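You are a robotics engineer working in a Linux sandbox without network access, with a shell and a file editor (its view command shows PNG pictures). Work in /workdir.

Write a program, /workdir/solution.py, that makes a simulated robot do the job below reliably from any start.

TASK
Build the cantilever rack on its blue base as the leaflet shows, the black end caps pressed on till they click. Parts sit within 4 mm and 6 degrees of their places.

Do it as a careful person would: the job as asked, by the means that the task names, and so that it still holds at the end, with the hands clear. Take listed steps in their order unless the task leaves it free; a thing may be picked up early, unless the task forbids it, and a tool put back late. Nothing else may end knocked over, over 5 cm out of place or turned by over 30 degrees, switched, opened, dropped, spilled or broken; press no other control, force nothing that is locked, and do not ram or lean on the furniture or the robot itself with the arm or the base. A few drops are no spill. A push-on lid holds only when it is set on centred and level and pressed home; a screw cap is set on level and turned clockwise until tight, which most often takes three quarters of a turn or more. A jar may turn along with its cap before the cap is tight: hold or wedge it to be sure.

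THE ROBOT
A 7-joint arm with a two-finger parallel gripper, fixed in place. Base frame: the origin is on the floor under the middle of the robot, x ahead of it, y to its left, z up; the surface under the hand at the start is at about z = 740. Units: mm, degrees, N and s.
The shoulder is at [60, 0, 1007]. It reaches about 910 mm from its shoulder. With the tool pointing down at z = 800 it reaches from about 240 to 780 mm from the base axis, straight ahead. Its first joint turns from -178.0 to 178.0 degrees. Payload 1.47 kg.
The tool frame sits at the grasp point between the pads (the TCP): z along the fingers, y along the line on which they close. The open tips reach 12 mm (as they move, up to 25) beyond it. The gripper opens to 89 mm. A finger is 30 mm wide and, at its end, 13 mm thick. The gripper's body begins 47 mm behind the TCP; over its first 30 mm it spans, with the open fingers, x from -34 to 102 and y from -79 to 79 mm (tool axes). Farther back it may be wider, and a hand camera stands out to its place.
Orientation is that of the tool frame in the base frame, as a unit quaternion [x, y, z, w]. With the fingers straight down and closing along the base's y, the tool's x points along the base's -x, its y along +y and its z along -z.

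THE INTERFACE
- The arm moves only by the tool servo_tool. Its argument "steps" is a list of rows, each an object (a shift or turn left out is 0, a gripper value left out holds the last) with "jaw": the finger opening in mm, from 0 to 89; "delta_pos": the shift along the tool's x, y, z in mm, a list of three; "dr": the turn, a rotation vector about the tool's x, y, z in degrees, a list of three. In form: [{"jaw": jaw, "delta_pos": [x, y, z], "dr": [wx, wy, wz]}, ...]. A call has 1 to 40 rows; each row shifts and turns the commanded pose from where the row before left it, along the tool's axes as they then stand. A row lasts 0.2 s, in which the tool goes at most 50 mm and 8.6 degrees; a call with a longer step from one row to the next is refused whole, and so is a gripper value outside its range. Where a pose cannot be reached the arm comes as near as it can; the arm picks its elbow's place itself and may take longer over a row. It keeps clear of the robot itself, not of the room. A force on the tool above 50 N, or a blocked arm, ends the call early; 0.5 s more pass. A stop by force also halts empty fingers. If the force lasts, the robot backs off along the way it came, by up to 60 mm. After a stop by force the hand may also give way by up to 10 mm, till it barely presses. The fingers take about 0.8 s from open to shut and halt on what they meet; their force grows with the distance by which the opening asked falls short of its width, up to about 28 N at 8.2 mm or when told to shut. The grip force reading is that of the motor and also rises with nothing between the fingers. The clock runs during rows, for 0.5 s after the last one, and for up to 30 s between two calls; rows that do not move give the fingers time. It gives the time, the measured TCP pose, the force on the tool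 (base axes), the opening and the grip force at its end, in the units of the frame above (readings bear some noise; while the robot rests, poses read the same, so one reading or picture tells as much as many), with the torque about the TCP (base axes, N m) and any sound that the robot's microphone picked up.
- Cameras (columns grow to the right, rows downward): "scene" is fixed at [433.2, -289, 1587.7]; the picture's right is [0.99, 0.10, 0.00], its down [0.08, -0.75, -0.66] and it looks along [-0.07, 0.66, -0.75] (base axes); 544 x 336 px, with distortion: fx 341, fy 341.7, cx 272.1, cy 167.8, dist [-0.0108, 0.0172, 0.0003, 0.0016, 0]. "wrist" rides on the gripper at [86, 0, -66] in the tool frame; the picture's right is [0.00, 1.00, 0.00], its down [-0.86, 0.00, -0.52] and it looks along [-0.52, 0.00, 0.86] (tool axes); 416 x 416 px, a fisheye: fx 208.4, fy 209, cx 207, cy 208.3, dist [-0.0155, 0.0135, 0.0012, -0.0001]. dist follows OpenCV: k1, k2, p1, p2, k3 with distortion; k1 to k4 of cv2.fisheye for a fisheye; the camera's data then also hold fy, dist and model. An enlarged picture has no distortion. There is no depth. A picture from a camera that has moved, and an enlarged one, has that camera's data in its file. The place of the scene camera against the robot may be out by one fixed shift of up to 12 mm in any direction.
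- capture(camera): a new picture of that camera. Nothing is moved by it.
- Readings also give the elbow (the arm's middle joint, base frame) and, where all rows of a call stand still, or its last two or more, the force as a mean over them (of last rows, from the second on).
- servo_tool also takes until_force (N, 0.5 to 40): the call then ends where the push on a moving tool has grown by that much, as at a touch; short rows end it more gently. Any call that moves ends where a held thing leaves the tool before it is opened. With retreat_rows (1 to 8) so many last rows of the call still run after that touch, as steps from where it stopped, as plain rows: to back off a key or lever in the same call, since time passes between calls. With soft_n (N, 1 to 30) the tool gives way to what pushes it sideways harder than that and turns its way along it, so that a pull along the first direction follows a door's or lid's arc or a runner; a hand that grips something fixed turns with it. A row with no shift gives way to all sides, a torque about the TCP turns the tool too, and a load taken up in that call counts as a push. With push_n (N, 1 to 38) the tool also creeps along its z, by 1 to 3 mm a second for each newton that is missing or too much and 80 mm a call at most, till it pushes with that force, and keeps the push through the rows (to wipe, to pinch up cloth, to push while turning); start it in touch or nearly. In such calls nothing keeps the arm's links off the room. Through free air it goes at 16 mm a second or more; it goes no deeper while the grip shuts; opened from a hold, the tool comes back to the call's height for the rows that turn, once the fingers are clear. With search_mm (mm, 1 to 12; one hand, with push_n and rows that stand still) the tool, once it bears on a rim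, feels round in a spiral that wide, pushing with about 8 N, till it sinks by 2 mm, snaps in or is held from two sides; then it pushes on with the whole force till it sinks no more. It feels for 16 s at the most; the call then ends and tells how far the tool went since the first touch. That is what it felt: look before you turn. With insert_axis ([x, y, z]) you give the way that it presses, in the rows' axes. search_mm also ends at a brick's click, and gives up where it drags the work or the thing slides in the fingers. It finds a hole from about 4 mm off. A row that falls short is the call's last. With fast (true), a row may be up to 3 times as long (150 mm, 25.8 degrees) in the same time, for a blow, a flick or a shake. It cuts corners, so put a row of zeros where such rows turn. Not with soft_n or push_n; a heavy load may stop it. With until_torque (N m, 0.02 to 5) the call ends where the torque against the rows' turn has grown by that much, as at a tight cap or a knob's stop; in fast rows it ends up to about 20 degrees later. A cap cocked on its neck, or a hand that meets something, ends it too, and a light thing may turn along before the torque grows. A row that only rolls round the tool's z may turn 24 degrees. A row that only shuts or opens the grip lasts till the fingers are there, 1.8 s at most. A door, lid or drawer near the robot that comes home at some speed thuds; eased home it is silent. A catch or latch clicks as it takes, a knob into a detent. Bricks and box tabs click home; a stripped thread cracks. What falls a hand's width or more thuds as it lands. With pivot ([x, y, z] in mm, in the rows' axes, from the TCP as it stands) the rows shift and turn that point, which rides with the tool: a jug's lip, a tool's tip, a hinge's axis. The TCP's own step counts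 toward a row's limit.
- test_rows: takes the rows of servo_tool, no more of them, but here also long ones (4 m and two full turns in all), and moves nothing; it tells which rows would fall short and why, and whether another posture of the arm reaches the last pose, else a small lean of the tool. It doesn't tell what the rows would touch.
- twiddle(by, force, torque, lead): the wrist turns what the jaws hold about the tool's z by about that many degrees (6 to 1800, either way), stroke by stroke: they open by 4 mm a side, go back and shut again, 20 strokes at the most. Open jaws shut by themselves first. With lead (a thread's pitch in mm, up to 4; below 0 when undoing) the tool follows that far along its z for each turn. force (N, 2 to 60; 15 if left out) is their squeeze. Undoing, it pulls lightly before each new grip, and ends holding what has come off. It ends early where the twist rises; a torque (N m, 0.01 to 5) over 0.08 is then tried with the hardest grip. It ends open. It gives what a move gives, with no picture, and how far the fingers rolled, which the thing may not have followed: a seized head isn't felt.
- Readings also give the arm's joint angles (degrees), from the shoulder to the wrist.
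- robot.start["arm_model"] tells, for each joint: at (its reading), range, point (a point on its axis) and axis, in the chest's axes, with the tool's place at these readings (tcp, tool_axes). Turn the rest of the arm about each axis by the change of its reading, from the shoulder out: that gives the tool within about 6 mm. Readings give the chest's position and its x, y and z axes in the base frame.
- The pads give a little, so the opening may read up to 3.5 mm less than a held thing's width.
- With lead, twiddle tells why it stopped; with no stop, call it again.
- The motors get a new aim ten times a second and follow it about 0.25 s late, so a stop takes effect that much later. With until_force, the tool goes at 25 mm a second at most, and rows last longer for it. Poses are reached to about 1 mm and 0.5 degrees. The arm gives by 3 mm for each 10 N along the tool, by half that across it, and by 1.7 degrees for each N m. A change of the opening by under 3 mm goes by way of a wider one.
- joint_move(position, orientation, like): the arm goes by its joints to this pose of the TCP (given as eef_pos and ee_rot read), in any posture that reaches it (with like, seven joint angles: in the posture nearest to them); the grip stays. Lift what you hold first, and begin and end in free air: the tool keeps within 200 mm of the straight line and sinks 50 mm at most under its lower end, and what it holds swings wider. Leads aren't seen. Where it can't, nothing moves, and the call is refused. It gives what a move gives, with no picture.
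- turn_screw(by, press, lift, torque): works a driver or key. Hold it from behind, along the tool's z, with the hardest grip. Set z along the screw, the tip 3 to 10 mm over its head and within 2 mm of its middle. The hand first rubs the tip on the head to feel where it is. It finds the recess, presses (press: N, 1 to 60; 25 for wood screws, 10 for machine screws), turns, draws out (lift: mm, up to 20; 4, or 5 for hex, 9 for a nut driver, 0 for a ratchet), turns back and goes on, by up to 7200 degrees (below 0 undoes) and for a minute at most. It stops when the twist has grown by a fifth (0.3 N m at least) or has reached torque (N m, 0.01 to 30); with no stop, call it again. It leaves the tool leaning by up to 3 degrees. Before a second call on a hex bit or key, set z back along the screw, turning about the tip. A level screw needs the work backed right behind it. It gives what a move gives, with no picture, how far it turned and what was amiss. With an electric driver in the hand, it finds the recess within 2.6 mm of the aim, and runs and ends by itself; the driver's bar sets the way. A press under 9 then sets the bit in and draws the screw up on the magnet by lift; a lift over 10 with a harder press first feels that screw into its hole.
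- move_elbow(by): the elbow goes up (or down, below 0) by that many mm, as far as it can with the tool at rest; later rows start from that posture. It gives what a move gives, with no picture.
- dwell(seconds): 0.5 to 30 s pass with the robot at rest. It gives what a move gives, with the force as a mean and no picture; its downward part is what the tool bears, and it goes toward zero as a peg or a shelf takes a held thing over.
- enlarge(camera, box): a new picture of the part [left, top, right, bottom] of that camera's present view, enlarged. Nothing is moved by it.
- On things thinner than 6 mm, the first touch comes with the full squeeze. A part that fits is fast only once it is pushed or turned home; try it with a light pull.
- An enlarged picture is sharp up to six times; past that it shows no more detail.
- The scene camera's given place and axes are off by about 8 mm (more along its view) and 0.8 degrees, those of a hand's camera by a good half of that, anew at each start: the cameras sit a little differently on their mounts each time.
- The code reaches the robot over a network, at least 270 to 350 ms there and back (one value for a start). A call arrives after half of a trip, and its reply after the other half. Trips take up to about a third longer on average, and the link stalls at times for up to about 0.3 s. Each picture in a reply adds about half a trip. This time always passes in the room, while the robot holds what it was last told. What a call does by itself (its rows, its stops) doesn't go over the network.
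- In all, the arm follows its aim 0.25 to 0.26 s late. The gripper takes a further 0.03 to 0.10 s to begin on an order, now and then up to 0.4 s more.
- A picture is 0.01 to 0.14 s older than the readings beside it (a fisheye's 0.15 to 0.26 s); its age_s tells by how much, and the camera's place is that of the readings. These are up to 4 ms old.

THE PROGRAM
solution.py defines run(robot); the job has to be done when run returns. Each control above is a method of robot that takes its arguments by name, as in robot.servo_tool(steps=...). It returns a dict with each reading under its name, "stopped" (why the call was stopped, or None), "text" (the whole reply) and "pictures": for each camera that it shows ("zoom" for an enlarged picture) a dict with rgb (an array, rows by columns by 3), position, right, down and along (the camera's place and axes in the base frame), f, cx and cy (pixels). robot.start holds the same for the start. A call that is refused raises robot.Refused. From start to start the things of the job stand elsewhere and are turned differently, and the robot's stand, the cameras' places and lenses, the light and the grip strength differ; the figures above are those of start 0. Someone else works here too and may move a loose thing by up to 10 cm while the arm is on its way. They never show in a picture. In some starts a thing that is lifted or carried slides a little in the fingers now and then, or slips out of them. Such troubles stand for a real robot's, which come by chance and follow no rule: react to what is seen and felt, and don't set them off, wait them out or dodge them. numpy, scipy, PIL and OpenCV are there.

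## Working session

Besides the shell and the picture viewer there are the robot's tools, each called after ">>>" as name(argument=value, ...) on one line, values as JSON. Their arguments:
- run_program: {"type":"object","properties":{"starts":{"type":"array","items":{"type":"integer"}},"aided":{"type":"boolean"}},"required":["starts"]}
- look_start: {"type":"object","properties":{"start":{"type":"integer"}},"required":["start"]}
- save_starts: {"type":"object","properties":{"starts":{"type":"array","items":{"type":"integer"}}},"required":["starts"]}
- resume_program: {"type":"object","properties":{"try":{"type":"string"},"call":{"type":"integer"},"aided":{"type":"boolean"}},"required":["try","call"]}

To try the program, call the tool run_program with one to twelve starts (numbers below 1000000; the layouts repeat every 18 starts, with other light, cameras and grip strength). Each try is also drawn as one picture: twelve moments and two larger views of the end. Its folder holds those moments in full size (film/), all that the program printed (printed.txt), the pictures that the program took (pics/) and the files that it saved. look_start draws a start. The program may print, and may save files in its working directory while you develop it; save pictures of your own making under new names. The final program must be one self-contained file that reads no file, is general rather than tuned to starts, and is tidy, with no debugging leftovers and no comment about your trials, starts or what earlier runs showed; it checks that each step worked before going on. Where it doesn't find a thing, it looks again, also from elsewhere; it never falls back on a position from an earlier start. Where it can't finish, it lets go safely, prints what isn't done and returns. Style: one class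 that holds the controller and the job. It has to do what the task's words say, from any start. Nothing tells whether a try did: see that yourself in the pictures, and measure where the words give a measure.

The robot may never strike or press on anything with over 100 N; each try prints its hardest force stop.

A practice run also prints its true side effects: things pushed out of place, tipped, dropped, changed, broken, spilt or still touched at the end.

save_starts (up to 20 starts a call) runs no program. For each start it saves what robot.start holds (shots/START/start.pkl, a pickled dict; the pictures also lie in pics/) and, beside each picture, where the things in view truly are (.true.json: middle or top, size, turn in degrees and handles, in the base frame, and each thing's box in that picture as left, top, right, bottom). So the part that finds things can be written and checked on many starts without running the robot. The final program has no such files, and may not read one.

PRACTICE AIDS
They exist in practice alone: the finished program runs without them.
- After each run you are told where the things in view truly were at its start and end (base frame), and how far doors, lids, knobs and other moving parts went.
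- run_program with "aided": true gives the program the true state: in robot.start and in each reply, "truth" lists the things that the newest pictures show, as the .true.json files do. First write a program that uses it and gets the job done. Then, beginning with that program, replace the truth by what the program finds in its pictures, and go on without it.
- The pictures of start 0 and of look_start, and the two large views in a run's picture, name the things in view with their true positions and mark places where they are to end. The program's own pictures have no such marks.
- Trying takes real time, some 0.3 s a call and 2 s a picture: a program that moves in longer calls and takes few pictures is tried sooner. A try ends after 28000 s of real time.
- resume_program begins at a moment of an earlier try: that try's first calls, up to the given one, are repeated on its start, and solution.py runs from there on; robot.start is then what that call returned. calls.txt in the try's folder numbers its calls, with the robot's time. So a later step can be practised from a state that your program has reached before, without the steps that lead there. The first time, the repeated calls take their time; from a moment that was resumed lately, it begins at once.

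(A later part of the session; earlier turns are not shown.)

```bash
cd /workdir/dev; cat src/e_grasps.py src/i_plan.py
```

```text
# ---------------------------------------------------------------- grasps, resting poses and places

PAD = np.array([(x, 0, z) for x in np.arange(-14, 15, 2.0) for z in np.arange(-12, 25, 2.0)])
PLAY = 9.0
DROP = 8.0
PINCH = shift(z=12)

# The least share of a part's outline that fits a picture, where the part is held and where it sits in the rack.
SHOWN = {'upright': 0.25, 'tie': 0.3, 'arm': 0.5, 'pin': 0, 'cap': 0}
SEATED = {'upright': 0.45, 'tie': 0.55, 'arm': 0.65, 'pin': 0.4, 'cap': 0.4}


def grasp_table(kind, weight, *ways):
    """Grasps of a part: the tool's pose in the part's frame, the width, the middle of the touch, and a cost.

    Each way gives the box that is gripped, a frame in it with the fingers closing along y, the stops along z
    at which the pads may end, an extra cost, and perhaps the only angles from which the hand may come.
    Across, the pads end at the box's middle, at its far side or past it.
    """
    form, rows = SHAPES[kind], []
    for piece, spine, stops, extra, *angles in ways:
        half, thick, _ = np.abs((inverse(spine) @ piece)[:3, :3]).sum(1)
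        tip, poses = fingertip(2 * thick), []
        for angle, stop, side in product(*angles or [range(0, 360, 15)], stops, (0, 180)):
            aside, along = np.round([np.sin(np.radians(angle)), np.cos(np.radians(angle))], 6)
            ends = np.array([0.5, half - 3]) - tip * abs(aside) - 16 * abs(along)
            z = stop - np.sign(along) * (tip * abs(along) + 16 * abs(aside))
            poses += [spine @ shift(x, 0, z) @ turn(y=angle) @ turn(z=side)
                      for x in np.unique(np.r_[np.sign(aside) * ends, -8 * aside])]
        poses = np.array(poses)
        pads = moved(poses, PAD)
        touch = (np.abs(moved(inverse(piece), pads)) < 1).all(2)
        area = 4 * touch.sum(1) + 1e-6
        middle = 4 * np.einsum('np,npj->nj', touch, pads) / area[:, None]
        spread = 4 * (np.linalg.norm(pads - middle[:, None], axis=2) * touch).sum(1) / area + 1e-6
        cost = extra + 250 / area + 0.1 * weight * np.linalg.norm(middle - form.centre, axis=1) / spread
        lens = box_distance((poses @ CAMERA)[:, :3, 3], form.boxes).min(1)
        off_axis = np.linalg.norm((inverse(SPINES[kind][0]) @ poses @ CAMERA)[:, :2, 3], axis=1)
        cost += (np.maximum(50 - lens, 0) / 12) ** 2 + (form.reach > 90) * (np.maximum(50 - off_axis, 0) / 18) ** 2
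        free = (clearance(poses[:, None] @ fingers(2 * thick + 2), form.boxes, 1) > 0.5) & (lens > 25)
        free &= (clearance(poses[:, None] @ HAND, form.boxes, 6) > 5) & (area > 110)
        rows.append((poses[free], np.full(free.sum(), 2 * thick), middle[free], cost[free]))
    return [np.concatenate(column) for column in zip(*rows)]


def across(kind, stops, rolls=(0, 90)):
    return [(SHAPES[kind].boxes[0], SPINES[kind][0] @ turn(z=roll), stops, 0) for roll in rolls]


def over_pocket(top, side):
    return box(12, sorted((-12.5 * side, 23 * side)), (top - 26, top)), shift(0, 5.25 * side, top - 13), (-13, 13), 2


GRASPS = {'upright': grasp_table('upright', 4.3, *across('upright', (-95, -35, -10, 15, 35, 62, 82, 100)),
                                 over_pocket(FRONT_POCKETS[1], -1), over_pocket(BACK_POCKETS[1], 1)),
          'tie': grasp_table('tie', 1.4, *across('tie', 17.9 * np.arange(-4, 5))),
          'arm': grasp_table('arm', 1.2, *across('arm', range(-36, 37, 12)),
                             (SHAPES['arm'].boxes[1], shift(0, 46, -10), (-12, -6, 4, 10), 3),
                             (box(10, (39, 49), 23), shift(y=44) @ turn(x=90), (-12, -8, 0), 5)),
          'pin': grasp_table('pin', 0.3, *across('pin', (-16, -9, -4, 0, 9), (0,)),
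                             (box(7, 7, 19), turn(x=90), (-12, 0, 12), 4, (90, 270))),
          'cap': grasp_table('cap', 0.3, *across('cap', (-7.5, -1.7, 2.5, 6.7), (0,)))}
SYMMETRIES = {'pin': [turn(z=angle) for angle in range(0, 180, 15)], 'cap': [turn(), turn(z=90)]}

# The ways in which each part can be set down, with a cost for those in which it stands less safely.
RESTS = {'upright': ((turn(), 0), (turn(y=90), 0), (turn(y=-90), 0), (turn(x=90), 1), (turn(x=-90), 1)),
         'tie': ((turn(x=90), 0), (turn(x=-90), 0), (turn(y=90), 2), (turn(y=-90), 2)),
         'arm': ((turn(x=15.6), 0), (turn(x=-90), 0), (turn(y=90), 0), (turn(y=-90), 0)),
         'pin': ((turn(), 1), (turn(y=90), 1), (turn(y=-90), 1)),
         'cap': ((turn(), 0), (turn(y=90), 1), (turn(y=-90), 1))}

# How deep each part goes into its place, and from where it comes to the mouth of that place.
DEPTHS = {'upright': 40, 'tie': 26, 'arm': 26, 'pin': 16, 'cap': 7}
TIPS = {'upright': (0, 0, -120), 'tie': (0, -4.5, -20.5), 'arm': (0, 46, -23), 'pin': (0, 0, -19), 'cap': (0, 0, -9.5)}
LEADS = {'upright': (0, 0, 30), 'tie': (0, 45, 15), 'arm': (0, -40, 0), 'pin': (0, 0, 25), 'cap': (0, 0, 25)}


class Record(SimpleNamespace):
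    """Named values that are equal only to themselves."""
    __eq__, __ne__, __hash__ = object.__eq__, object.__ne__, object.__hash__


def Slot(kind, *seats):
    return Record(kind=kind, seats=seats, part=None, misses=0)


def leaflet_steps():
    """The places in the rack, step by step. Each is given by its poses in the frames of what bears it."""
    base = Slot('base')
    posts = [Slot('upright', (base, shift(x, 50, 142))) for x in SPIGOTS]
    steps = [[base], posts]
    steps += [[Slot('tie', *[(post, shift(-x, 20.5, z - 5.5)) for post, x in zip(posts, SPIGOTS)])] for z in BACK_POCKETS]
    for z in FRONT_POCKETS:
        arms = [Slot('arm', (post, shift(0, -62, z - 3))) for post in posts]
        steps += [arms, [Slot('pin', (arm, shift(0, -39, 26))) for arm in arms]]
    return steps + [[Slot('cap', (post, shift(z=122.5))) for post in posts]]


def seat_of(slot):
    """The pose that a part has in this place."""
    poses = [(bearer.part.pose if bearer.part else seat_of(bearer)) @ seat for bearer, seat in slot.seats]
    if len(poses) == 1:
        return poses[0]
    mouths = [moved(pose, np.array([[x, -4.5, 0]]))[0] for pose, x in zip(poses, SPIGOTS)]
    along = unit(mouths[1] - mouths[0])
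    back = unit(np.cross(poses[0][:3, 2] + poses[1][:3, 2], along))
    return frame(np.array([along, back, np.cross(along, back)]).T, np.mean(mouths, axis=0)) @ shift(y=4.5)


def misfit(slot, pose):
    """How far a part at this pose is off its seat at the most, however it is turned where that makes no difference."""
    points = SHAPES[slot.kind].corners * ((0, 0, 1) if slot.kind in SYMMETRIES else 1)
    return np.linalg.norm(moved(pose - seat_of(slot), points), axis=1).max()


def rack_play(kind):
    """How firmly a part of the rack is held to its known pose: it can rock a little about its foot."""
    if kind == 'base':
        return firmness((2, 2, 0.2, 0.05, 0.05, 1))
    return firmness((0.4, 0.4, 0.4, 0.4, 0.4, 0.4), shift(*TIPS[kind]))


def way_in(kind, seat):
    """The shifts from its seat by which a part stands in the free air, at the mouth of its place, and home."""
    mouth = np.array([0, 0, DEPTHS[kind] + 3.0])
    return np.array([mouth + LEADS[kind], mouth, 0 * mouth]) @ seat[:3, :3].T


def displaced(poses, shifts):
    """Each pose shifted by each of its shifts (poses by shifts)."""
    result = np.repeat(poses[:, None], shifts.shape[1], axis=1)
    result[..., :3, 3] += shifts
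    return result


WAY_DOWN = np.array([60 * UP, 30 * UP, 0 * UP])


def slid(grip, slides):
    """The grips that come of these slides between the pads (x, y, z and a turn about y)."""
    steps = np.tile(np.eye(4), (len(slides), 1, 1))
    steps[:, :3, :3] = Rotation.from_rotvec(slides[:, 3:] * (0, 1, 0), degrees=True).as_matrix()
    steps[:, :3, 3] = slides[:, :3]
    return PINCH @ steps @ inverse(PINCH) @ grip


def standoff(tools):
    """Where the open hand stands before it goes in to a grasp, and after it has let go."""
    return shift(z=15) @ tools @ shift(z=-60)

    # ------------------------------------------------------------ planning

    def loose(self, *kinds):
        return [thing for thing in self.things
                if thing.kind in (kinds or PARTS) and thing.slot is None and thing is not self.held]

    def rack(self):
        return [slot.part for step in self.steps for slot in step if slot.part]

    @staticmethod
    def site(pose, cost=0.0, way=WAY_DOWN, thing=None, slot=None, askew=0.0):
        """A pose at which a part is taken or left, its way there, and how much wider than usual the fingers open."""
        return Record(pose=pose, cost=cost, way=way, thing=thing, slot=slot, askew=askew)

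    def is_clear(self, kind, pose, way, least, *without):
        """Whether a part has room on its way to this pose."""
        shifts = np.vstack([np.linspace(a, b, 5)[:-1] for a, b in zip(way, way[1:])])
        bodies = displaced(pose[None], shifts[None])[0][:, None] @ SHAPES[kind].boxes
        return clearance(bodies, self.obstacles(*without), least + 1).min() > least

    def sources(self, thing, awkward):
        """The sites at which a part can be taken as it lies and lifted straight up.

        The awkward ones are lifted aslant, or have the hand askew, so that the closing fingers turn the part.
        """
        kind, pose = thing.kind, thing.pose
        cost = 2 * thing.tries + 25 * (not self.is_clear(kind, pose, WAY_DOWN, -3, thing))
        if kind == 'pin' and abs(pose[2, 2]) < 0.8:
            pose = pose @ turn(z=np.degrees(np.arctan2(pose[2, 1], pose[2, 0])))
        ways = [(WAY_DOWN, cost)]
        if awkward:
            slanted = [moved(turn(z=heading) @ turn(y=lean), WAY_DOWN) for heading in range(0, 360, 45) for lean in (25, 50)]
            ways += [(way, 2 * thing.tries + 3) for way in slanted if self.is_clear(kind, pose, way, -1.5, thing)]
        sites = [self.site(pose @ same, price, way, thing) for way, price in ways for same in SYMMETRIES.get(kind, [turn()])]
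        spine = pose @ SPINES[kind][0]
        if awkward and abs(spine[2, 2]) < 0.8:
            reach = int(SHAPES[kind].reach / 35)
            for step, angle in product(range(-reach, reach + 1), (-40, -20, 20, 40)):
                middle = spine[:3, 3] + 28 * step * spine[:3, 2]
                turned = shift(*middle) @ turn(z=angle) @ shift(*-middle) @ pose
                sites.append(self.site(turned, cost + 4 + abs(angle) / 4, thing=thing, askew=abs(angle)))
        return sites

    def goals(self, slots):
        sites = []
        for slot in slots:
            seat = seat_of(slot)
            if self.is_clear(slot.kind, seat, way_in(slot.kind, seat), -1, *self.rack()):
                sites += [self.site(seat @ same, slot.misses, way_in(slot.kind, seat), slot=slot)
                          for same in SYMMETRIES.get(slot.kind, [turn()])]
        return sites

    def inset(self, points):
        """How far these points lie within the table's edge."""
        return -box_distance(points.reshape(-1, 3) * (1, 1, 0) + TABLE_Z * UP, self.table.top[None]).reshape(points.shape[:-1])

    def roominess(self, points, reach, *without):
        """More for spots that have room for a thing, are easy to reach and lie far from anything tall."""
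        boxes = np.concatenate([self.obstacles(*without), [self.steps[0][0].part.pose @ RACK_ROOM]])
        distance = box_distance(points, boxes)
        tall = moved(boxes, CORNERS)[:, :, 2].max(1) > TABLE_Z + 90
        inset = self.inset(points)
        return (np.minimum(np.minimum(distance.min(1), inset - 25), reach + 40) + 0.2 * np.minimum(inset, 180)
                + np.interp(distance[:, tall].min(1), (0, 120, 250), (0, 40, 60)) - 0.4 * np.maximum(np.abs(radius(points) - 460) - 70, 0))

    def free_spots(self, reach, count):
        """The roomiest spots of the table, each with a cost for what it lacks against the best one."""
        cells = self.table.cells[::3, ::3].reshape(-1, 3)
        merit, spots = self.roominess(cells, reach), []
        best = merit.max()
        for _ in range(count):
            spots.append((cells[merit.argmax()], min((best - merit.max()) / 20, 4)))
            merit[np.linalg.norm(cells - spots[-1][0], axis=1) < 100] = -np.inf
        return spots

    def stations(self, kind, rests=None):
        """Sites on free spots of the table at which a part can be set down. Long parts fit fewer of the spots."""
        form = SHAPES[kind]
        spots = self.free_spots(min(form.reach, 70), 12 if form.reach > 100 else 5)
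        sites = []
        for (spot, lack), (rest, cost), heading in product(spots, rests or RESTS[kind], range(0, 360, 30)):
            pose = turn(z=azimuth(spot) + heading) @ rest
            pose[:3, 3] = spot - UP * moved(pose, form.vertices)[:, 2].min()
            sites.append(self.site(pose, cost + lack))
        bodies = np.array([site.pose for site in sites])[:, None] @ form.boxes
        inset = self.inset(moved(bodies, CORNERS)).min((1, 2))
        room = clearance(bodies, self.obstacles(), 25)
        return [site for site, free, gap in zip(sites, room, inset) if free > 20 and gap > 35]

    def drops(self, thing):
        """Sites at which a part can be let go just as it is turned now, on the table or a little above it."""
        return [self.site(shift(z=z) @ site.pose, site.cost + DROP + z / 2)
                for site in self.stations(thing.kind, [(frame(thing.pose[:3, :3]), 0)]) for z in (0, 6, 14)]

    def access(self, sites, grasps, widths):
        """What it costs to have the hand at each site with its grasp and width, and the arm's posture there."""
        tools = np.array([site.pose for site in sites]) @ grasps
        gaps = np.minimum(widths + PLAY + [site.askew for site in sites], WIDE_OPEN)
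        sizes, which = np.unique(np.c_[gaps, gaps - widths], axis=0, return_inverse=True)
        hands = np.array([fingers(gap, stroke) for gap, stroke in sizes])[which]
        cost, joints = np.zeros(len(sites)), np.zeros((len(sites), 7))
        ways = np.array([site.way for site in sites])
        back = standoff(tools)[:, :3, 3] - tools[:, :3, 3]
        inward = -40 * tools[:, :3, 2]
        path = displaced(tools, np.stack([ways[:, 2], ways[:, 1] / 2, ways[:, 1], ways[:, :2].mean(1), ways[:, 0],
                                          inward / 2, inward, back], axis=1))
        for thing in dict.fromkeys(site.thing for site in sites):
            solid = np.concatenate([self.obstacles(thing), [GROUND]])
            todo = np.flatnonzero([site.thing is thing for site in sites])
            for stages, (body, least, enough) in product((slice(1), slice(1, None)), ((hands, 1.2, 4), (HAND, 2, 16))):
                bodies = path[todo, stages, None] @ (HAND if body is HAND else body[todo, None])
                gap = clearance(bodies.reshape(len(todo), np.prod(bodies.shape[1:3]), 4, 4), solid, enough)
                cost[todo] += np.where(gap > least, enough / 7 * ((enough - gap) / (enough - least)) ** 2, np.inf)
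                todo = todo[gap > least]
            todo = todo[[sites[k].askew > 0 for k in todo]]
            if len(todo):
                bodies = tools[todo, None] @ np.array([np.r_[fingers(gap), HAND] for gap in gaps[todo]])
                cost[todo[clearance(bodies, thing.pose @ SHAPES[thing.kind].boxes, 2) < 1.5]] = np.inf
        todo = np.flatnonzero(np.isfinite(cost))
        joints[todo], price = postures(tools[todo])
        cost[todo] += price / 2 + sum(6 * (np.abs(joints[todo] - like).max(1, initial=0) < 12) for like in self.barred)
        for stage in (0, 4, 7):
            todo = np.flatnonzero(np.isfinite(cost))
            there, reached = solve_joints(path[todo, stage], joints[todo], 5)
            reached &= (np.abs(there - joints[todo]).max(1, initial=0) < 50) & (self.arm_space(there, 15) > 12)
            cost[todo] += np.where(reached, awkwardness(there) / 6, np.inf)
        return cost, joints

    def basic_costs(self, sites, grasps, widths, touches):
        """What each site costs with each grasp before any obstacle but the table is heeded."""
        poses = np.array([site.pose for site in sites])
        sizes, which = np.unique(widths, return_inverse=True)
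        tips = np.array([fingers(width + PLAY)[:2] for width in sizes])[which]
        ends = np.concatenate([grasps[:, None] @ tips, grasps[:, None] @ HAND[1:5]], axis=1)
        corners = moved(ends, CORNERS).reshape(-1, 3).astype(np.float32)
        ups, up = np.unique(poses[:, 2, :3].round(4), axis=0, return_inverse=True)
        lowest = np.array([(corners @ row).reshape(len(grasps), -1).min(1) for row in ups])[up] + poses[:, 2, 3:]
        slant = np.degrees(np.arccos(np.clip(-poses[:, 2, :3] @ grasps[:, :3, 2].T, -1, 1)))
        cost = np.array([site.cost for site in sites])[:, None] + (slant / 60) ** 2
        for row, site in zip(cost, sites):
            if site.askew:
                row[np.linalg.norm(moved(site.pose - site.thing.pose, touches), axis=1) > 7] = np.inf
                row[np.abs(grasps[:, :3, 1] @ SPINES[site.thing.kind][0][:3, 2]) > 0.5] = np.inf
        return np.where((lowest > TABLE_Z + 1.2) & (slant < 97), cost, np.inf)

    def plan(self, kind, sources, stations, goals):
        """The first move of the cheapest chain that brings a part from the hand or from a source to a goal.

        A link of the chain is a site and a grasp. Links start with a guessed cost, and those on the most
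        promising chains are worked out until a whole chain is known.
        """
        if not goals or not (sources or self.held):
            return None
        grasps, widths, touches, quality = GRASPS[kind]
        if self.held:
            grasps, widths, quality = np.r_[grasps, [inverse(self.grip)]], np.r_[widths, self.width], np.r_[quality, 0]
        sites = sources + stations + goals
        start, via, end = np.split(np.arange(len(sites)), np.cumsum([len(sources), len(stations)]))
        basic = self.basic_costs(sites, grasps, widths, touches) + quality
        for row, site in zip(basic, sources):
            for failed in self.failed[kind]:
                row += 4 * ((np.abs(site.pose @ grasps - site.thing.pose @ failed) @ (30, 30, 30, 1)).max(1) < 20)
        if self.held and self.held.tries > 1:
            basic[end, -1] += 10 * self.held.tries
        cost, known, joints = basic + 2.5, np.zeros(basic.shape, bool), {}
        while True:
            taken = np.r_[np.full(len(grasps) - 1, np.inf), 0] if self.held else cost[start].min(0)
            before, after = [taken], [cost[end].min(0)]
            for reach in (before, after) * 3:
                rest = (cost[via] + reach[-1]).min(1, keepdims=True) + 3
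                reach.append(np.minimum(reach[-1], (cost[via] + rest).min(0, initial=np.inf)))
            through = cost.copy()
            through[start] += after[-1]
            through[end] += before[-1]
            through[via] += 3 + np.minimum(before[-1] + (cost[via] + after[-1]).min(1, keepdims=True),
                                           after[-1] + (cost[via] + before[-1]).min(1, keepdims=True))
            total = (before[-1] + after[0]).min()
            if np.isinf(total):
                return None
            if not (~known & (through < total + 1e-6)).any():
                break
            order = np.argsort(np.where(known, np.inf, through), axis=None)[:250 + known.sum() // 4]
            i, j = np.unravel_index(order[(~known & np.isfinite(through)).ravel()[order]], cost.shape)
            price, posture = self.access([sites[k] for k in i], grasps[j], widths[j])
            cost[i, j], known[i, j] = basic[i, j] + price, True
            joints.update(zip(zip(i, j), posture))
        if self.held:
            j = len(grasps) - 1
            i = np.r_[via, end][through[np.r_[via, end], j].argmin()]
        else:
            i, j = np.unravel_index(through[start].argmin(), cost[start].shape)
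        return Record(site=sites[i], grasp=grasps[j], width=widths[j], joints=joints[i, j], cost=total)

    def plan_from(self, things, stations, goals):
        """A plan for one of these loose parts; an awkward one only if there is no other."""
        for awkward in (False, True) if things else ():
            move = self.plan(things[0].kind, [site for thing in things for site in self.sources(thing, awkward)],
                             stations, goals)
            if move:
                return move
        return None

    def plan_aside(self, thing):
        """A plan for taking a part to a free spot."""
        return self.plan_from([thing], [], self.stations(thing.kind) + self.drops(thing))

    def tracks(self, thing):
        """The strokes by which a part can be pushed freely towards the open, each with its gain in room."""
        form, pose = SHAPES[thing.kind], thing.pose
        middle, solid = moved(pose, form.centre[None])[0], self.obstacles(thing)
        least = min(clearance((shift(z=3) @ pose @ form.boxes)[None], solid, 0)[0], 0) - 1
        tracks = []
        for heading in range(0, 360, 10):
            strokes = np.arange(10, 91, 10)[:, None] * turn(z=heading)[:3, 0]
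            free = clearance(displaced(pose[None], strokes[None] + 3 * UP)[0][:, None] @ form.boxes, solid, 0) > least
            free &= self.inset(middle + strokes) > min(self.inset(middle) - 2, 45)
            free &= radius(middle + strokes) < max(radius(middle) + 10, 760)
            strokes = strokes[:free.cumprod().sum()][2::3]
            room = self.roominess(np.vstack([middle, middle + strokes]), form.reach, thing)
            tracks += [(stroke, gain) for stroke, gain in zip(strokes, room[1:] - room[0]) if gain > -20]
        return tracks

    def reaching_turns(self, thing):
        """Random poses of the hand about its shut fingertips in which it can reach the table next to a part."""
        angles = self.random.uniform((0, 0, -12), (360, 72, 12), (30000, 3))
        angles[:, 2] += 90 * self.random.integers(4, size=len(angles))
        turns = np.tile(np.eye(4), (len(angles), 1, 1))
        turns[:, :3, :3] = Rotation.from_euler('ZYZ', angles, degrees=True).as_matrix()
        turns = turns @ turn(x=180) @ shift(z=-fingertip(0))
        turns[:, 2, 3] -= moved(turns[:, None] @ fingers(0)[:4], CORNERS)[..., 2].min((1, 2))
        places = thing.pose[:3, 3] + SHAPES[thing.kind].reach * self.random.uniform(-1, 1, (len(turns), 1, 3)) * (1, 1, 0)
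        tools = displaced(turns, places)[:, 0]
        good = np.flatnonzero(in_reach(tools))
        good = good[clearance(tools[good, None] @ HAND, np.concatenate([self.obstacles(thing), [GROUND]]), 4) > 3][:5000]
        return turns[good[np.isfinite(postures(tools[good])[1])]]

    def plan_shove(self, thing):
        """A plan for shoving the rack a little away from a part that lies on the table hard by its base."""
        middle = moved(thing.pose, SHAPES[thing.kind].centre[None])
        rails = self.steps[0][0].part.pose @ SHAPES['base'].boxes[:4]
        distances = box_distance(middle, rails)[0]
        if self.shoves > 1 or distances.min() > 25 or middle[0, 2] > TABLE_Z + 20:
            return None
        nearest = moved(rails, np.clip(moved(inverse(rails), middle), -1, 1))[distances.argmin(), 0]
        way, turns = unit((nearest - middle[0]) * (1, 1, 0)), self.reaching_turns(thing)
        aside = self.random.uniform(-70, 70, (len(turns), 1, 1))
        tools = displaced(turns, np.r_[nearest[:2], TABLE_Z + 4] + aside * np.cross(UP, way))[:, 0]
        ahead = (moved(tools[:, None] @ fingers(0)[:4], CORNERS) - nearest) @ way
        tools = displaced(tools, -(ahead.max((1, 2)) + np.array([[3], [-1]])).T[..., None] * way)
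        low = rails @ shift(z=-0.4)
        good = np.flatnonzero(clearance(tools[:, 1:] @ fingers(0)[:2], low, 1) < 0)[:600]
        if len(good) == 0:
            return None
        sites = [self.site(np.eye(4), way=0 * WAY_DOWN)] * len(good)
        cost, joints = self.access(sites, tools[good, 0], np.full(len(good), -PLAY))
        cost += np.abs(aside[good, 0, 0]) / 15
        k = cost.argmin()
        return Record(tool=tools[good[k], 0], stroke=(28, 18)[self.shoves] * way, joints=joints[k]) if np.isfinite(cost[k]) else None

    def plan_push(self, thing):
        """A plan for pushing a part towards the open with the shut fingertips, chosen among random tries."""
        form, pose = SHAPES[thing.kind], thing.pose
        tracks = self.tracks(thing)
        turns = self.reaching_turns(thing) if tracks and self.pushes < 16 else []
        if len(turns) == 0:
            return None
        middle, tips = moved(pose, form.centre[None])[0], fingers(0)[:4]
        foot = moved(pose, form.vertices)[:, 2].min()
        sites, tools = [], []
        for k, n in self.random.integers((len(tracks), len(turns)), size=(8000, 2)):
            (stroke, gain), way = tracks[k], unit(tracks[k][0])
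            aside, height = self.random.uniform((-18, foot + 2), (18, max(middle[2], foot + 5)))
            tools.append(shift(*np.r_[middle[:2], height] + aside * np.cross(UP, way)) @ turns[n])
            cost = 7 * (1 + turns[n, 2, 2]) + abs(way @ turns[n, :3, 0]) + abs(aside) / 6 + (height - foot) / 6 - gain / 8
            sites.append(self.site(pose, cost, np.array([stroke + 40 * UP, stroke, 0 * UP]), thing))
        backs = unit(np.array([site.way[1] for site in sites]))[:, None] * np.arange(-form.reach - 35, 9, 3)[:, None]
        tools = displaced(np.array(tools), backs)
        size = halves(form.boxes[0])
        core = pose @ form.boxes[:1] @ np.diag(np.r_[(size - size.min() + 0.5) / size, 1])
        miss = clearance((tools[:, :, None] @ tips).reshape(len(sites), -1, 4, 4), core, 2)
        good = miss < 2
        gaps = clearance(tools.reshape(-1, 1, 4, 4) @ tips, pose @ form.boxes, 3).reshape(len(sites), -1)
        tools = tools[np.arange(len(sites)), (gaps < 2).argmax(1) - 1]
        for back in (0, 20, 40):
            good &= clearance(tools[:, None] @ shift(z=-back) @ np.r_[fingers(0), HAND], pose @ form.boxes, 2) > 1.5
        prices = np.where(good, [site.cost for site in sites] + np.maximum(miss + 1.5, 0), np.inf)
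        for some in np.array_split(np.argsort(prices)[:good.sum()], 5) if good.sum() > 4 else ():
            grasps = inverse(pose) @ tools[some]
            cost, joints = self.access([sites[k] for k in some], grasps, np.full(len(some), -PLAY))
            k = np.argmin(cost + prices[some])
            if np.isfinite(cost[k]):
                return Record(site=sites[some[k]], grasp=grasps[k], width=-PLAY, joints=joints[k], cost=cost[k])
        return None
```

```bash
cd /workdir/dev; cat src/h_move.py src/b_shapes.py
```

```text
    # ------------------------------------------------------------ moving

    def call(self, control, **arguments):
        reply = getattr(self.robot, control)(**arguments)
        self.resting = control in ('dwell', 'enlarge')
        self.heard += str(reply.get('heard', ''))
        if 'eef_pos' in reply:
            self.reading = reply
            self.tool = frame(Rotation.from_quat(reply['ee_rot']).as_matrix(), reply['eef_pos'] - self.bias)
            self.carry_along()
            if self.held and (reply['finger_gap'] < 3 or 'left the tool' in str(reply['stopped'])):
                lost, self.held = self.held, None
                self.forget(lost)
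                raise Stuck(f'the {lost.kind} slipped out of the fingers')
        return reply

    def forget(self, thing):
        """Strike a thing from what is known, and note its spot for another look."""
        self.things.remove(thing)
        self.doubts.append(thing.pose[:3, 3].copy())
        if thing.slot:
            thing.slot.part = None

    def doubt_near(self, boxes, reach, *without):
        """Note the loose parts within reach of these boxes for another look, since they may be disturbed."""
        self.doubts += [thing.pose[:3, 3].copy() for thing in self.loose() if thing not in without
                        and clearance((thing.pose @ SHAPES[thing.kind].boxes)[None], boxes, reach)[0] < reach]

    def carry_along(self):
        if self.held:
            self.held.pose = self.tool @ self.grip

    @property
    def joints(self):
        return np.array(self.reading['joint angles'], float)

    def obstacles(self, *without):
        """The boxes of all that stands on the table and around it, but these things and what is held."""
        boxes = [self.scenery(self.held, *without)[0], [POLE, COLUMN], self.reserved]
        return np.concatenate(boxes + [leaflet.pose @ LEAFLET_BACK for leaflet in self.all_of('leaflet')])

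    def free_space(self, joints, enough):
        """How near the arm, the hand and what it holds come to anything in each posture."""
        body = np.concatenate([HAND, fingers(self.reading['finger_gap'])]
                              + ([self.grip @ SHAPES[self.held.kind].boxes] if self.held else []))
        obstacles = np.concatenate([self.obstacles(), [GROUND]])
        return np.minimum(clearance(tool_poses(joints)[:, None] @ body, obstacles, enough),
                          self.arm_space(joints, enough))

    def arm_space(self, joints, enough, *without):
        obstacles = np.concatenate([self.obstacles(*without), [GROUND]])
        return clearance(link_boxes(joints), obstacles[(obstacles != COLUMN).any((1, 2))], enough)

    def is_free(self, start, end):
        """Whether the way between two postures, straight in the joints, keeps well clear of everything."""
        share = np.linspace(0, 1, int(np.abs(end - start).max() / 2.5) + 3)
        joints = start + share[:, None] * (end - start)
        space = self.free_space(joints, 30)
        places = tool_poses(joints)[:, :3, 3]
        need = [min(space[k] - 1, 16) + 0.1 * np.linalg.norm(places - places[k], axis=1) for k in (0, -1)]
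        return (space >= np.minimum(np.minimum(*need), 25)).all()

    def hazard(self, joints):
        """Infinite in postures in which the hand is plainly in the way of something tall.

        Otherwise it is roughly the chance that a held part would end on the floor if it fell there.
        """
        tools, boxes = tool_poses(joints), self.obstacles()
        tall = boxes[(moved(boxes, CORNERS)[..., 2].max(1) > TABLE_Z + 150) & (halves(boxes).max(1) > 30)]
        blocked = tools[:, 2, 3] < TABLE_Z + 20
        for back, reach in ((0, 22), (110, 50)):
            blocked |= box_distance(tools[:, :3, 3] - back * tools[:, :3, 2], tall).min(1) < reach
        if not self.held:
            return np.where(blocked, np.inf, 0)
        places = (tools @ self.grip)[:, :3, 3]
        fall = np.exp(np.minimum(-self.inset(places) / (15 + 0.45 * np.abs(places[:, 2] - TABLE_Z)), 0.7))
        return np.where(blocked, np.inf, fall / 2)

    def waypoints(self, ends):
        """Postures that lie scattered round two postures, above them and between them, and some with the arm drawn in."""
        near = ends[0] + np.r_[np.zeros(36), np.ones(36), self.random.random(60)][:, None] * (ends[1] - ends[0])
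        poses = tool_poses(near)
        poses[72:, 2, 3] = tool_poses(ends)[:, 2, 3].min()
        for pose, offset in zip(poses, self.random.uniform((-200, -150, 0), (240, 150, 400), (len(near), 3))):
            pose[:3, 3] += turn(z=azimuth(pose[:3, 3]))[:3, :3] @ offset * self.random.uniform(0.2, 1)
        guess = near.copy()
        guess[::2, 2] *= self.random.random(len(near) // 2)
        over, reached = solve_joints(poses, guess, 7)
        tucked = ends[0] + self.random.integers(0, 3, (16, 7)) / 2 * (ends[1] - ends[0])
        tucked[:, 1:4:2] = self.random.uniform((-30, 60), (15, 120), (16, 2))
        jittered = self.random.normal(np.repeat(ends, 16, axis=0), 9)
        nodes = np.vstack([over[reached & (np.abs(over - near).max(1) < 90)], tucked, jittered])
        return nodes[np.isfinite(awkwardness(nodes))]

    def route(self, goal, direct, effort):
        """A short free way from here to the posture goal; with a part in the hand, a low one over the table."""
        ends = np.array([self.joints, goal])
        if direct and not self.held and self.is_free(*ends):
            return [goal]
        nodes = np.vstack([self.waypoints(ends) for _ in range(effort)])
        space = self.free_space(nodes, 60)
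        nodes, cramp = np.vstack([ends, nodes[space > 26]]), np.r_[0, 0, 60 - space[space > 26]]
        first, second = np.triu_indices(len(nodes), 1)
        steps, length = nodes[second] - nodes[first], np.zeros((len(nodes),) * 2)
        risk = sum(self.hazard(nodes[first] + share * steps) for share in (0.2, 0.5, 0.8))
        length[first, second] = (np.linalg.norm(steps * (1, 1, 1, 1, 0.4, 0.4, 0.2), axis=1) + 20) * (1 + 8 * risk)
        length += length.T + 20 + cramp + cramp[:, None]
        if not direct:
            length[0, 1] = length[1, 0] = np.inf
        free = set()
        for _ in range(400):
            distance, previous = dijkstra(length, indices=0, return_predecessors=True)
            if np.isinf(distance[1]):
                break
            way = [1]
            while way[0]:
                way.insert(0, previous[way[0]])
            for i, j in sorted(set(zip(way, way[1:])) - free, key=min):
                if not self.is_free(nodes[i], nodes[j]):
                    length[i, j] = length[j, i] = np.inf
                    for k in {i, j} - {0, 1}:
                        length[k] += 6
                    break
                free.add((i, j))
            else:
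                return list(nodes[way[1:]])
        return []

    def swing_to(self, goal):
        """Move the joints straight to this posture, in legs that keep near the straight line."""
        start = self.joints
        span = np.abs(goal - start).max()
        places = tool_poses(start + np.linspace(0, 1, 9)[:, None] * (goal - start))[:, :3, 3]
        bulge = np.linalg.norm(places - np.linspace(places[0], places[-1], 9), axis=1).max()
        if bulge < 110 and places[:, 2].min() > places[[0, -1], 2].min() - 25 and span < 170:
            pose = tool_poses(goal[None])[0]
            try:
                return span < 0.3 or self.check(self.call(
                    'joint_move', position=pose[:3, 3].tolist(), like=goal.tolist(),
                    orientation=Rotation.from_matrix(pose[:3, :3]).as_quat().tolist()))
            except self.robot.Refused:
                if span < 30:
                    raise
        self.swing_to((start + goal) / 2)
        return self.swing_to(goal)

    def check(self, reply):
        """A move that was to be free and was stopped has met something that isn't known."""
        if reply['stopped']:
            self.doubts.append(self.tool[:3, 3].copy())
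            raise Stuck(f"a move was stopped: {reply['stopped']}")

    def travel(self, goal):
        """Go to this posture by a free way."""
        direct = True
        for effort in (1, 1, 2, 3):
            try:
                for joints in self.route(goal, direct, effort):
                    self.swing_to(joints)
                    if (joints == goal).all():
                        return
            except self.robot.Refused:
                direct = False
        raise Stuck('there is no free way')

    def go(self, tool, like):
        """Bring the tool to this pose by a free way, in a posture like the given one."""
        joints, reached = solve_joints(tool[None], like[None])
        try:
            if not reached[0]:
                raise Stuck('a pose is out of reach')
            self.travel(joints[0])
        except Stuck:
            self.barred.append(like)
            raise

    def glide(self, *poses, pace=40.0, **options):
        """Move the tool through these poses on straight lines, at pace mm a row, then let it come to rest."""
        rows, last = [], self.tool
        for pose in poses:
            step = difference(last, pose)
            count = int(max(np.linalg.norm(step[:3]) / pace, np.linalg.norm(step[3:]) / 7)) + 1
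            for aim in [stepped(last, step * (k + 1) / count) for k in range(count)]:
                row = difference(last, aim).round(1)
                rows.append({'delta_pos': row[:3].tolist(), 'dr': row[3:].tolist()})
                last = stepped(last, row)
        rows.append({})
        for first in range(0, len(rows), 40):
            reply = self.call('servo_tool', steps=rows[first:first + 40], **options)
            if reply['stopped']:
                break
        return reply

    def set_jaw(self, gap):
        return self.call('servo_tool', steps=[{'jaw': float(gap)}])

    # ------------------------------------------------------------ looking

    def photograph(self, points, least=26):
        """An enlarged picture of these points from where the hand is."""
        if not self.resting:
            self.call('dwell', seconds=0.5)
        lens = self.robot.start['pictures']['wrist']
        shown = np.isinf(ray_hits(self.mount[:3, 3], moved(inverse(self.tool), points), HAND[:3])).all(1)
        local = moved(inverse(self.tool @ self.mount), points[shown] if shown.any() else points)
        angle = np.arctan2(np.hypot(*local[:, :2].T), local[:, 2])
        pixels = unit(local[:, :2]) * angle[:, None] * lens['f'] + (lens['cx'], lens['cy'])
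        half = np.clip(np.ptp(pixels, axis=0).max() / 2, least, 0.68 * lens['f'])
        middle = np.clip((pixels.min(0) + pixels.max(0)) / 2, half, np.array(lens['rgb'].shape[1::-1]) - half)
        reply = self.call('enlarge', camera='wrist', box=np.r_[middle - half, middle + half].astype(int).tolist())
        view = self.make_view(reply['pictures']['zoom'], self.reading['finger_gap'])
        self.bias += 0.3 * (self.tool - view.tool)[:3, 3]
        self.tool = view.tool
        self.carry_along()
        return view

    def look(self, centre, reach, earlier=(), distances=(300, 380, 460), leans=(12, 24, 36), rolls=(0,), near=None):
        """Picture a disc from a free place, and from another side than the earlier views do."""
        poses, slants = [], []
        for distance, lean, heading, roll in product(distances, leans, range(0, 360, 30), rolls):
            back = (turn(z=heading) @ turn(y=lean))[:3, 2]
            place = centre + distance * back
            outward = turn(z=azimuth(place) + roll)[:3, 0]
            side = unit(np.cross(outward, back))
            axes = np.array([np.cross(back, side), side, -back]).T
            poses.append(frame(axes, place) @ turn(y=min(20, 2500 / reach + 3)) @ shift(*-CAMERA[:3, 3]))
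            slants.append(np.r_[back, distance])
        slants = np.array(slants)
        joints, cost = postures(np.array(poses))
        cost += slants[:, 3] / 150 + np.abs(joints - (self.joints if near is None else near)).max(1) / 90
        cost += 2 * (slants[:, 2] > np.cos(np.radians(min(leans) + 1)))
        for view in earlier:
            parallax = np.degrees(np.arccos(slants[:, :3] @ unit((view.tool @ CAMERA)[:3, 3] - centre) * 0.9999))
            cost += (np.maximum(45 - parallax, 0) / 18) ** 2
        tall = self.scenery(self.held)[0]
        tall = tall[box_distance(centre[None], tall)[0] > 25]
        if len(tall):
            hits = ray_hits(centre, centre + slants[:, :3], tall @ np.diag([1.2, 1.2, 1.2, 1]))
            cost += 5 * (hits.min(1) < slants[:, 3])
        good = np.flatnonzero(np.isfinite(cost))
        good = good[self.free_space(joints[good], 30) >= 30]
        for k in good[np.argsort(cost[good])][:4]:
            try:
                self.travel(joints[k])
            except Stuck:
                continue
            return [self.photograph(centre + reach * np.r_[np.eye(3)[:2], -np.eye(3)[:2]] @ unit(poses[k][:3, :3].T))]
        return []

    def look_round(self, centre, reach, sides, **options):
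        views = []
        for _ in range(sides):
            views += self.look(centre, reach, views, **options)
        return views

# ---------------------------------------------------------------- the things of the job

GREY, BLUE, GREEN, ORANGE, YELLOW, BLACK, WOOD, OTHER, PRINT, HIDDEN, CLAIMED = range(11)


def piece(colour, x, y, z, bevel=(0, 0), rounding=0.0, circular=False):
    """A convex piece: a box or an upright cylinder, with rounded edges or a bevel below and above."""
    bounds = box(x, y, z)
    size = halves(bounds) - rounding
    angles = np.arange(12) * np.pi / 6
    ring = 1.02 * np.c_[np.cos(angles), np.sin(angles)] if circular else CORNERS[::2, :2]
    levels = {(-size[2], bevel[0]), (bevel[0] - size[2], 0), (size[2] - bevel[1], 0), (size[2], bevel[1])}
    vertices = np.vstack([np.c_[ring * (size[:2] - inset), np.full(len(ring), h)] for h, inset in levels])
    return SimpleNamespace(colour=colour, box=bounds, rounding=rounding, vertices=vertices + bounds[:3, 3])


def shape(pieces, spacing, count=1, blunt=0.05):
    """Points along the edges, on the faces and inside of a thing, by which it is matched to pictures."""
    boxes = np.array([p.box for p in pieces])
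    edges, faces = [], []
    random = np.random.default_rng(0)
    for number, part in enumerate(pieces):
        hull = ConvexHull(part.vertices)
        for corners, neighbours, plane in zip(hull.points[hull.simplices], hull.neighbors, hull.equations):
            area = np.linalg.norm(np.cross(corners[1] - corners[0], corners[2] - corners[0])) / 2
            mix = random.dirichlet((1, 1, 1), int(np.ceil(area / (1.5 * spacing) ** 2)))
            faces += [np.r_[m @ corners, plane[:3], area / len(mix), number] for m in mix]
            for k, other in enumerate(hull.equations[neighbours]):
                if plane[:3] @ other[:3] < 0.999 and tuple(plane) < tuple(other):
                    a, b = corners[k - 1], corners[k - 2]
                    n = max(1, round(np.linalg.norm(b - a) / spacing))
                    edges += [np.r_[a + (b - a) * (i + 0.5) / n, unit(b - a), plane[:3], other[:3], number]
                              for i in range(n)]
    edges, faces = np.array(edges), np.array(faces)
    colours = np.array([p.colour for p in pieces])
    volumes = halves(boxes).prod(1) * (colours == colours[0])
    owners = random.choice(len(pieces), 400, p=volumes ** 0.7 / (volumes ** 0.7).sum())
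    inside = moved(boxes[owners], random.uniform(-0.7, 0.7, (400, 1, 3)))[:, 0]
    corners = moved(boxes, CORNERS).reshape(-1, 3)
    return SimpleNamespace(
        count=count, blunt=blunt, boxes=boxes, colours=colours, corners=corners, inside=inside,
        vertices=np.vstack([p.vertices for p in pieces]), rounding=np.array([p.rounding for p in pieces]),
        centre=volumes @ boxes[:, :3, 3] / volumes.sum(), reach=np.linalg.norm(corners, axis=1).max(),
        edge=edges[:, :3], tangent=edges[:, 3:6], sides=edges[:, 6:12].reshape(-1, 2, 3),
        edge_piece=edges[:, 12].astype(int),
        face=faces[:, :3], normal=faces[:, 3:6], area=faces[:, 6], face_piece=faces[:, 7].astype(int))


SPIGOTS = (-90, 90)
FRONT_POCKETS = (-80, -2, 76)
BACK_POCKETS = (-60, 40)
SHAPES = {
    'base': shape([piece(BLUE, (x - 16, x + 16), 80, (0, 22), rounding=1.5) for x in SPIGOTS]
                  + [piece(BLUE, 76, (y - 12.5, y + 12.5), (0, 21.3), rounding=1.5) for y in (-50, 50)]
                  + [piece(GREY, (x - 10, x + 10), (40, 60), (22, 62), bevel=(0, 2)) for x in SPIGOTS], 7),
    'upright': shape([piece(BLUE, 12.5, 12.5, 120)]
                     + [piece(GREY, 12, (-23, -12.5), (z - 26, z)) for z in FRONT_POCKETS]
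                     + [piece(GREY, 12, (12.5, 23), (z - 26, z)) for z in BACK_POCKETS], 5, count=2),
    'tie': shape([piece(GREEN, 100, 7.5, (5.5, 20.5))]
                 + [piece(GREEN, (x - 8, x + 8), (-7.5, -1.5), (-20.5, 5.5), bevel=(1.5, 0)) for x in SPIGOTS],
                 4, count=2, blunt=0.24),
    'arm': shape([piece(ORANGE, 10, (-49, 49), (3, 23)),
                  piece(ORANGE, 8, (43, 49), (-23, 3), bevel=(1.5, 0))], 3, count=6, blunt=0.17),
    'pin': shape([piece(YELLOW, 7, 7, (-3, 19), bevel=(0, 1.5), circular=True),
                  piece(YELLOW, 4, 4, (-19, -3), bevel=(1.5, 0), circular=True)], 2.5, count=6),
    'cap': shape([piece(BLACK, 12.5, 12.5, (-2.5, 9.5), bevel=(0, 2)),
                  piece(BLACK, 10, 10, (-9.5, -2.5), bevel=(1, 0))], 2.5, count=2),
    'arm holder': shape([piece(WOOD, 85, 135, (0, 8))]
                        + [piece(WOOD, 85, (y - 4, y + 4), (8, 36.5)) for y in (-77.2, -29.2, 57.8, 105.8)], 9),
    'tie holder': shape([piece(WOOD, 70, 48, (0, 8))]
                        + [piece(WOOD, (x - 5, x + 5), 48, (8, 27.5)) for x in (-55, 55)], 6),
    'upright holder': shape([piece(WOOD, 85, 45, (0, 18))]
                            + [piece(WOOD, (x - 9, x + 9), 9, (18, 36)) for x in (-42, 42)], 6),
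    'pin holder': shape([piece(WOOD, 65, 45, (0, 22))], 6),
    'leaflet': shape([piece(PRINT, 210, (0, 297), (-3, 0))], 12),
}
LEAFLET_LEAN = shift(z=5) @ turn(x=60)
LEAFLET_PRINT = shift(10, -2)       # where the middle of the print lies against the sheet's foot
LEAFLET_BACK = inverse(LEAFLET_LEAN) @ np.array(
    [box(210, (0, 190), (0, 3))] + [box(135, (30 * k + 10, 190), (0, 52 * k + 10)) for k in range(1, 5)])
LEAFLET_TILES = np.array([box((x, x + 60), (y, y + 59.4), (-3, 0))
                          for x in range(-210, 210, 60) for y in 59.4 * np.arange(5)])
RACK_ROOM = box(110, 85, (0, 270))
HOLDERS = ('arm holder', 'upright holder', 'tie holder', 'pin holder')
PARTS = ('upright', 'tie', 'arm', 'pin', 'cap')
```

```bash
cd /workdir/dev; cat ed.py; cat t22.py; cat t21.py; cat rp.py; cat t30.py
```

```text
def sub(f,a,b):
    import glob
    f,=glob.glob('/workdir/dev/src/%s_*.py'%f[0]); s=open(f).read(); assert s.count(a)==1,(f,s.count(a),a); open(f,'w').write(s.replace(a,b))
def cut(f,a,b,new):
    import glob
    f,=glob.glob('/workdir/dev/src/%s_*.py'%f[0]); s=open(f).read(); assert s.count(a)==1,(f,s.count(a),a); i=s.index(a); j=s.index(b,i+1) if b else len(s); open(f,'w').write(s[:i]+new+s[j:])
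import atexit; atexit.register(lambda:exec(open('/workdir/dev/build.py').read(),{}))
from rp import *
import sys, time
C=[c for f in ('gcases','g1','g2') for c in pickle.load(open('/tmp/%s.pkl'%f,'rb'))]
name=sys.argv[1]
idx=list(range(len(C))) if len(sys.argv)<3 else pickle.load(open(sys.argv[2],'rb'))
def one(i):
    c=C[i]
    b=RackBuilder(Fake()); b.greys=list(c['greys']); b.mount=c['mount']
    for k,p in c['things']: b.add(k,p)
    v=b.make_view(c['pic'],c['pic']['gap']); b.tool=v.tool; b.held=b.add(c['kind'],v.tool@c['grip']); b.grip=c['grip']; b.firm_grip=c['firm']; b.photograph=lambda *a:v
    out=[]; rack.LOG=lambda *a:out.append(a); rack.TRUTH=truthfn(lambda:c['truth']); t0=time.process_time(); _,sl=b.measure_grip(); t0=time.process_time()-t0
    t=min([x for x in c['truth'] if x['name'].endswith(c['kind'])] or [dict(centre=b.held.pose[:3,3]+99)],key=lambda x:np.linalg.norm(x['centre']-b.held.pose[:3,3])); e=np.linalg.norm(t['centre']-b.held.pose[:3,3])
    e0=np.linalg.norm(t['centre']-(v.tool@c['firm'])[:3,3])
    line=' '.join(map(str,[i,c['run'][-3:],c['call'],'e0 %.1f e %.1f'%(e0,e),'UNSURE'*int(b.held.unsure),*out[-1][1:],*[o for o in out if o[0]=='shares']]))
    return i,e,sl,b.held.unsure,e0,line,t0
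from multiprocessing import Pool
with Pool(2) as p: R=p.map(one,idx,chunksize=4)
pickle.dump(R,open('/tmp/t22_%s.pkl'%name,'wb'))
for r in R:
    if (3.5<r[1]<60) or r[3] or (r[2] and r[1]>60): print(r[5].replace("np.float64","")[:230])
e=np.array([r[1] for r in R]); print(len(R),'known',(e<60).sum(),'bad',((e>3.5)&(e<60)).sum(),'>2.5',((e>2.5)&(e<60)).sum(),'slid',sum(r[2] for r in R),'unsure',sum(r[3] for r in R),'cpu',np.mean([r[6] for r in R]))
# collect the inputs of every measure_grip call from pictures' recorded state
from rp import *
import re
cases=[]
for name in sys.argv[2:]:
    r=Run(name); n=0
    class B(RackBuilder):
        def photograph(s,*a,**k):
            v=super().photograph(*a,**k)
            if s.held and sys._getframe(1).f_code.co_name=='measure_grip':
                p=next(p for p in r.P if p['call']==s.robot.k)
                cases.append(dict(run=name,call=s.robot.k,kind=s.held.kind,firm=s.firm_grip,grip=s.grip,mount=s.mount,pic=p,greys=s.greys[-12:],things=[(t.kind,t.pose) for t in s.things if t is not s.held],truth=s.robot.truth))
            return v
    calls=[int(l.split()[0]) for l in open(r.dir+'/log.txt') if ' grip ' in l and ' pin ' not in l and ' cap ' not in l]
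    for c in calls:
        if any(x['run']==name and x['call']==c for x in cases): continue
        so=sys.stdout; sys.stdout=open('/dev/null','w'); replay(r,c,c,B); sys.stdout=so
    got={x['call'] for x in cases if x['run']==name}; print(name,len(calls),len(got&set(calls)),flush=True)
pickle.dump(list({(c['run'],c['call']):c for c in cases}.values()),open(sys.argv[1],'wb'))
from dv import *
import os
class Run:
    def __init__(s,name):
        s.dir=glob.glob(f'/workdir/runs/{name}*')[-1]; s.P,s.L=pickle.load(open(s.dir+'/data.pkl','rb'))
    def at(s,call):
        f=[x for x in sorted(glob.glob(s.dir+'/snap/*.pkl')) if int(x[-8:-4])<=call][-1]
        b=RackBuilder(Fake()); b.__dict__.update(pickle.load(open(f,'rb'))); return b
    def views(s,b,a,c): return [b.make_view(p,p['gap']) for p in s.P if a<=p['call']<=c]
    def rgb(s,call): return min(s.P,key=lambda p:abs(p['call']-call))['rgb']
    def truth(s,call): return next(l['truth'] for l in s.L[call-1::-1] if l.get('truth'))
def dbg(): rack.DEBUG=print
class Done(Exception): pass
class Replay:
    class Refused(Exception): pass
    def __init__(s,r,k,end): s.r=r; s.k=k; s.end=end; s.start=dict(pictures=dict(wrist=dict(f=208.4,cx=207,cy=208.3,rgb=np.zeros((416,416,3))))); s.truth=None
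    def __getattr__(s,name):
        def f(**a):
            if s.k>=s.end: raise Done('end')
            l=s.r.L[s.k]; s.k+=1
            if l['call']!=name: raise Done('diverged at %d: %s for %s'%(s.k,name,l['call']))
            if 'refused' in l: raise s.Refused(l['refused'])
            s.truth=l.get('truth') or s.truth
            return dict(l,pictures={'zoom':next((p for p in s.r.P if p['call']==s.k),None)})
        return f
def truthfn(get):
    def truth(kind,pose,tool=None):
        c=[x for x in get() or [] if x['name'].endswith(kind)]
        if not c: return ''
        p=pose[:3,3]+(31*UP if kind=='base' else 0); t=min(c,key=lambda x:np.linalg.norm(x['centre']-p))
        e=(p-t['centre'])@(np.eye(3) if tool is None else tool[:3,:3])
        return 'T%s tilt %.0f/%.0f'%(e.round(1),np.degrees(np.arccos(np.clip(pose[2,2],-1,1))),t['tilt'])
    return truth
def replay(r,call,end=None,cls=None):
    f=[x for x in sorted(glob.glob(r.dir+'/snap/*.pkl')) if int(x[-8:-4])<call][-1]
    b=(cls or RackBuilder)(Fake()); b.__dict__.update(pickle.load(open(f,'rb'))); R=b.robot=Replay(r,int(f[-8:-4]),end or call)
    rack.TRUTH=truthfn(lambda:R.truth); rack.LOG=lambda *a:print(R.k,*a)
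    try:
        while True:
            try: b.advance()
            except Stuck as e: print('STUCK',e)
    except Done as e: print(e)
    return b
# random lying parts near the rack at several stages: is there any way to get them?
from rp import *
from top import top
import sys
r=Run(sys.argv[1]); rng=np.random.default_rng(int(sys.argv[2])); N=int(sys.argv[3])
snaps=sorted(glob.glob(r.dir+'/snap/*.pkl')); calls=[int(x[-8:-4]) for x in snaps]
res=[];I=[]
while len(res)<N:
    b=r.at(rng.choice(calls[len(calls)//4:])); b.shoves=b.pushes=0
    if b.held or not b.open_slots(): continue
    kind=b.open_slots()[0].kind
    if not b.loose(kind): continue
    t=b.loose(kind)[0]; t.tries=0; t.stays=False; base=b.steps[0][0].part; form=SHAPES[kind]
    rest=RESTS[kind][rng.integers(len(RESTS[kind]))][0] if kind not in('pin','upright') else turn(y=90)
    p=turn(z=rng.uniform(0,360))@rest
    p[:3,3]=moved(base.pose,np.array([[*rng.uniform((-170,-140),(170,140)),0]]))[0]-UP*moved(p,form.vertices)[:,2].min()
    solid=b.obstacles(t); gap=lambda p:clearance((p@form.boxes)[None],solid,5)[0]
    if gap(p)<0 or b.inset(p[:3,3])<15: continue
    if kind=='pin' and rng.random()<.7:
        if rng.random()<.7: p=frame(base.pose[:3,:3]@(turn(z=90*rng.integers(4))@rest)[:3,:3],p[:3,3])
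        d=np.cross(p[:3,2],UP)
        for k in range(150):
            if gap(shift(*d)@p)<0: break
            p=shift(*d)@p
        if gap(p)<0 or b.inset(p[:3,3])<15: continue
    t.pose=p; story=''; im=top(b,p[:3,3],200,320) if 0 else None
    for k in range(6):
        if b.plan_aside(t): story+='G'; break
        m=b.plan_shove(t)
        if m: story+='s'; b.shoves+=1; b.move_in_rack(base,shift(*m.stroke*.75)@base.pose); continue
        m=b.plan_push(t)
        if m: story+='p'; t.pose=shift(*m.site.way[1]*.9)@t.pose; continue
        story+='X'; break
    res.append(story); print(kind,len(b.rack()),(inverse(base.pose)@p)[:2,3].round(),story,flush=True)
    if story[-1]!='G':
        import io,contextlib
        with contextlib.redirect_stdout(io.StringIO()): I.append(top(b,t.pose[:3,3],200,320))
print(sum(s[-1]=='G' for s in res),'of',len(res))
if I: I=I[:8]; I+=[0*I[0]]*(-len(I)%4); cv2.imwrite('/tmp/n%s.png'%sys.argv[2],np.vstack([np.hstack(I[k:k+4]) for k in range(0,len(I),4)])[...,::-1])
```

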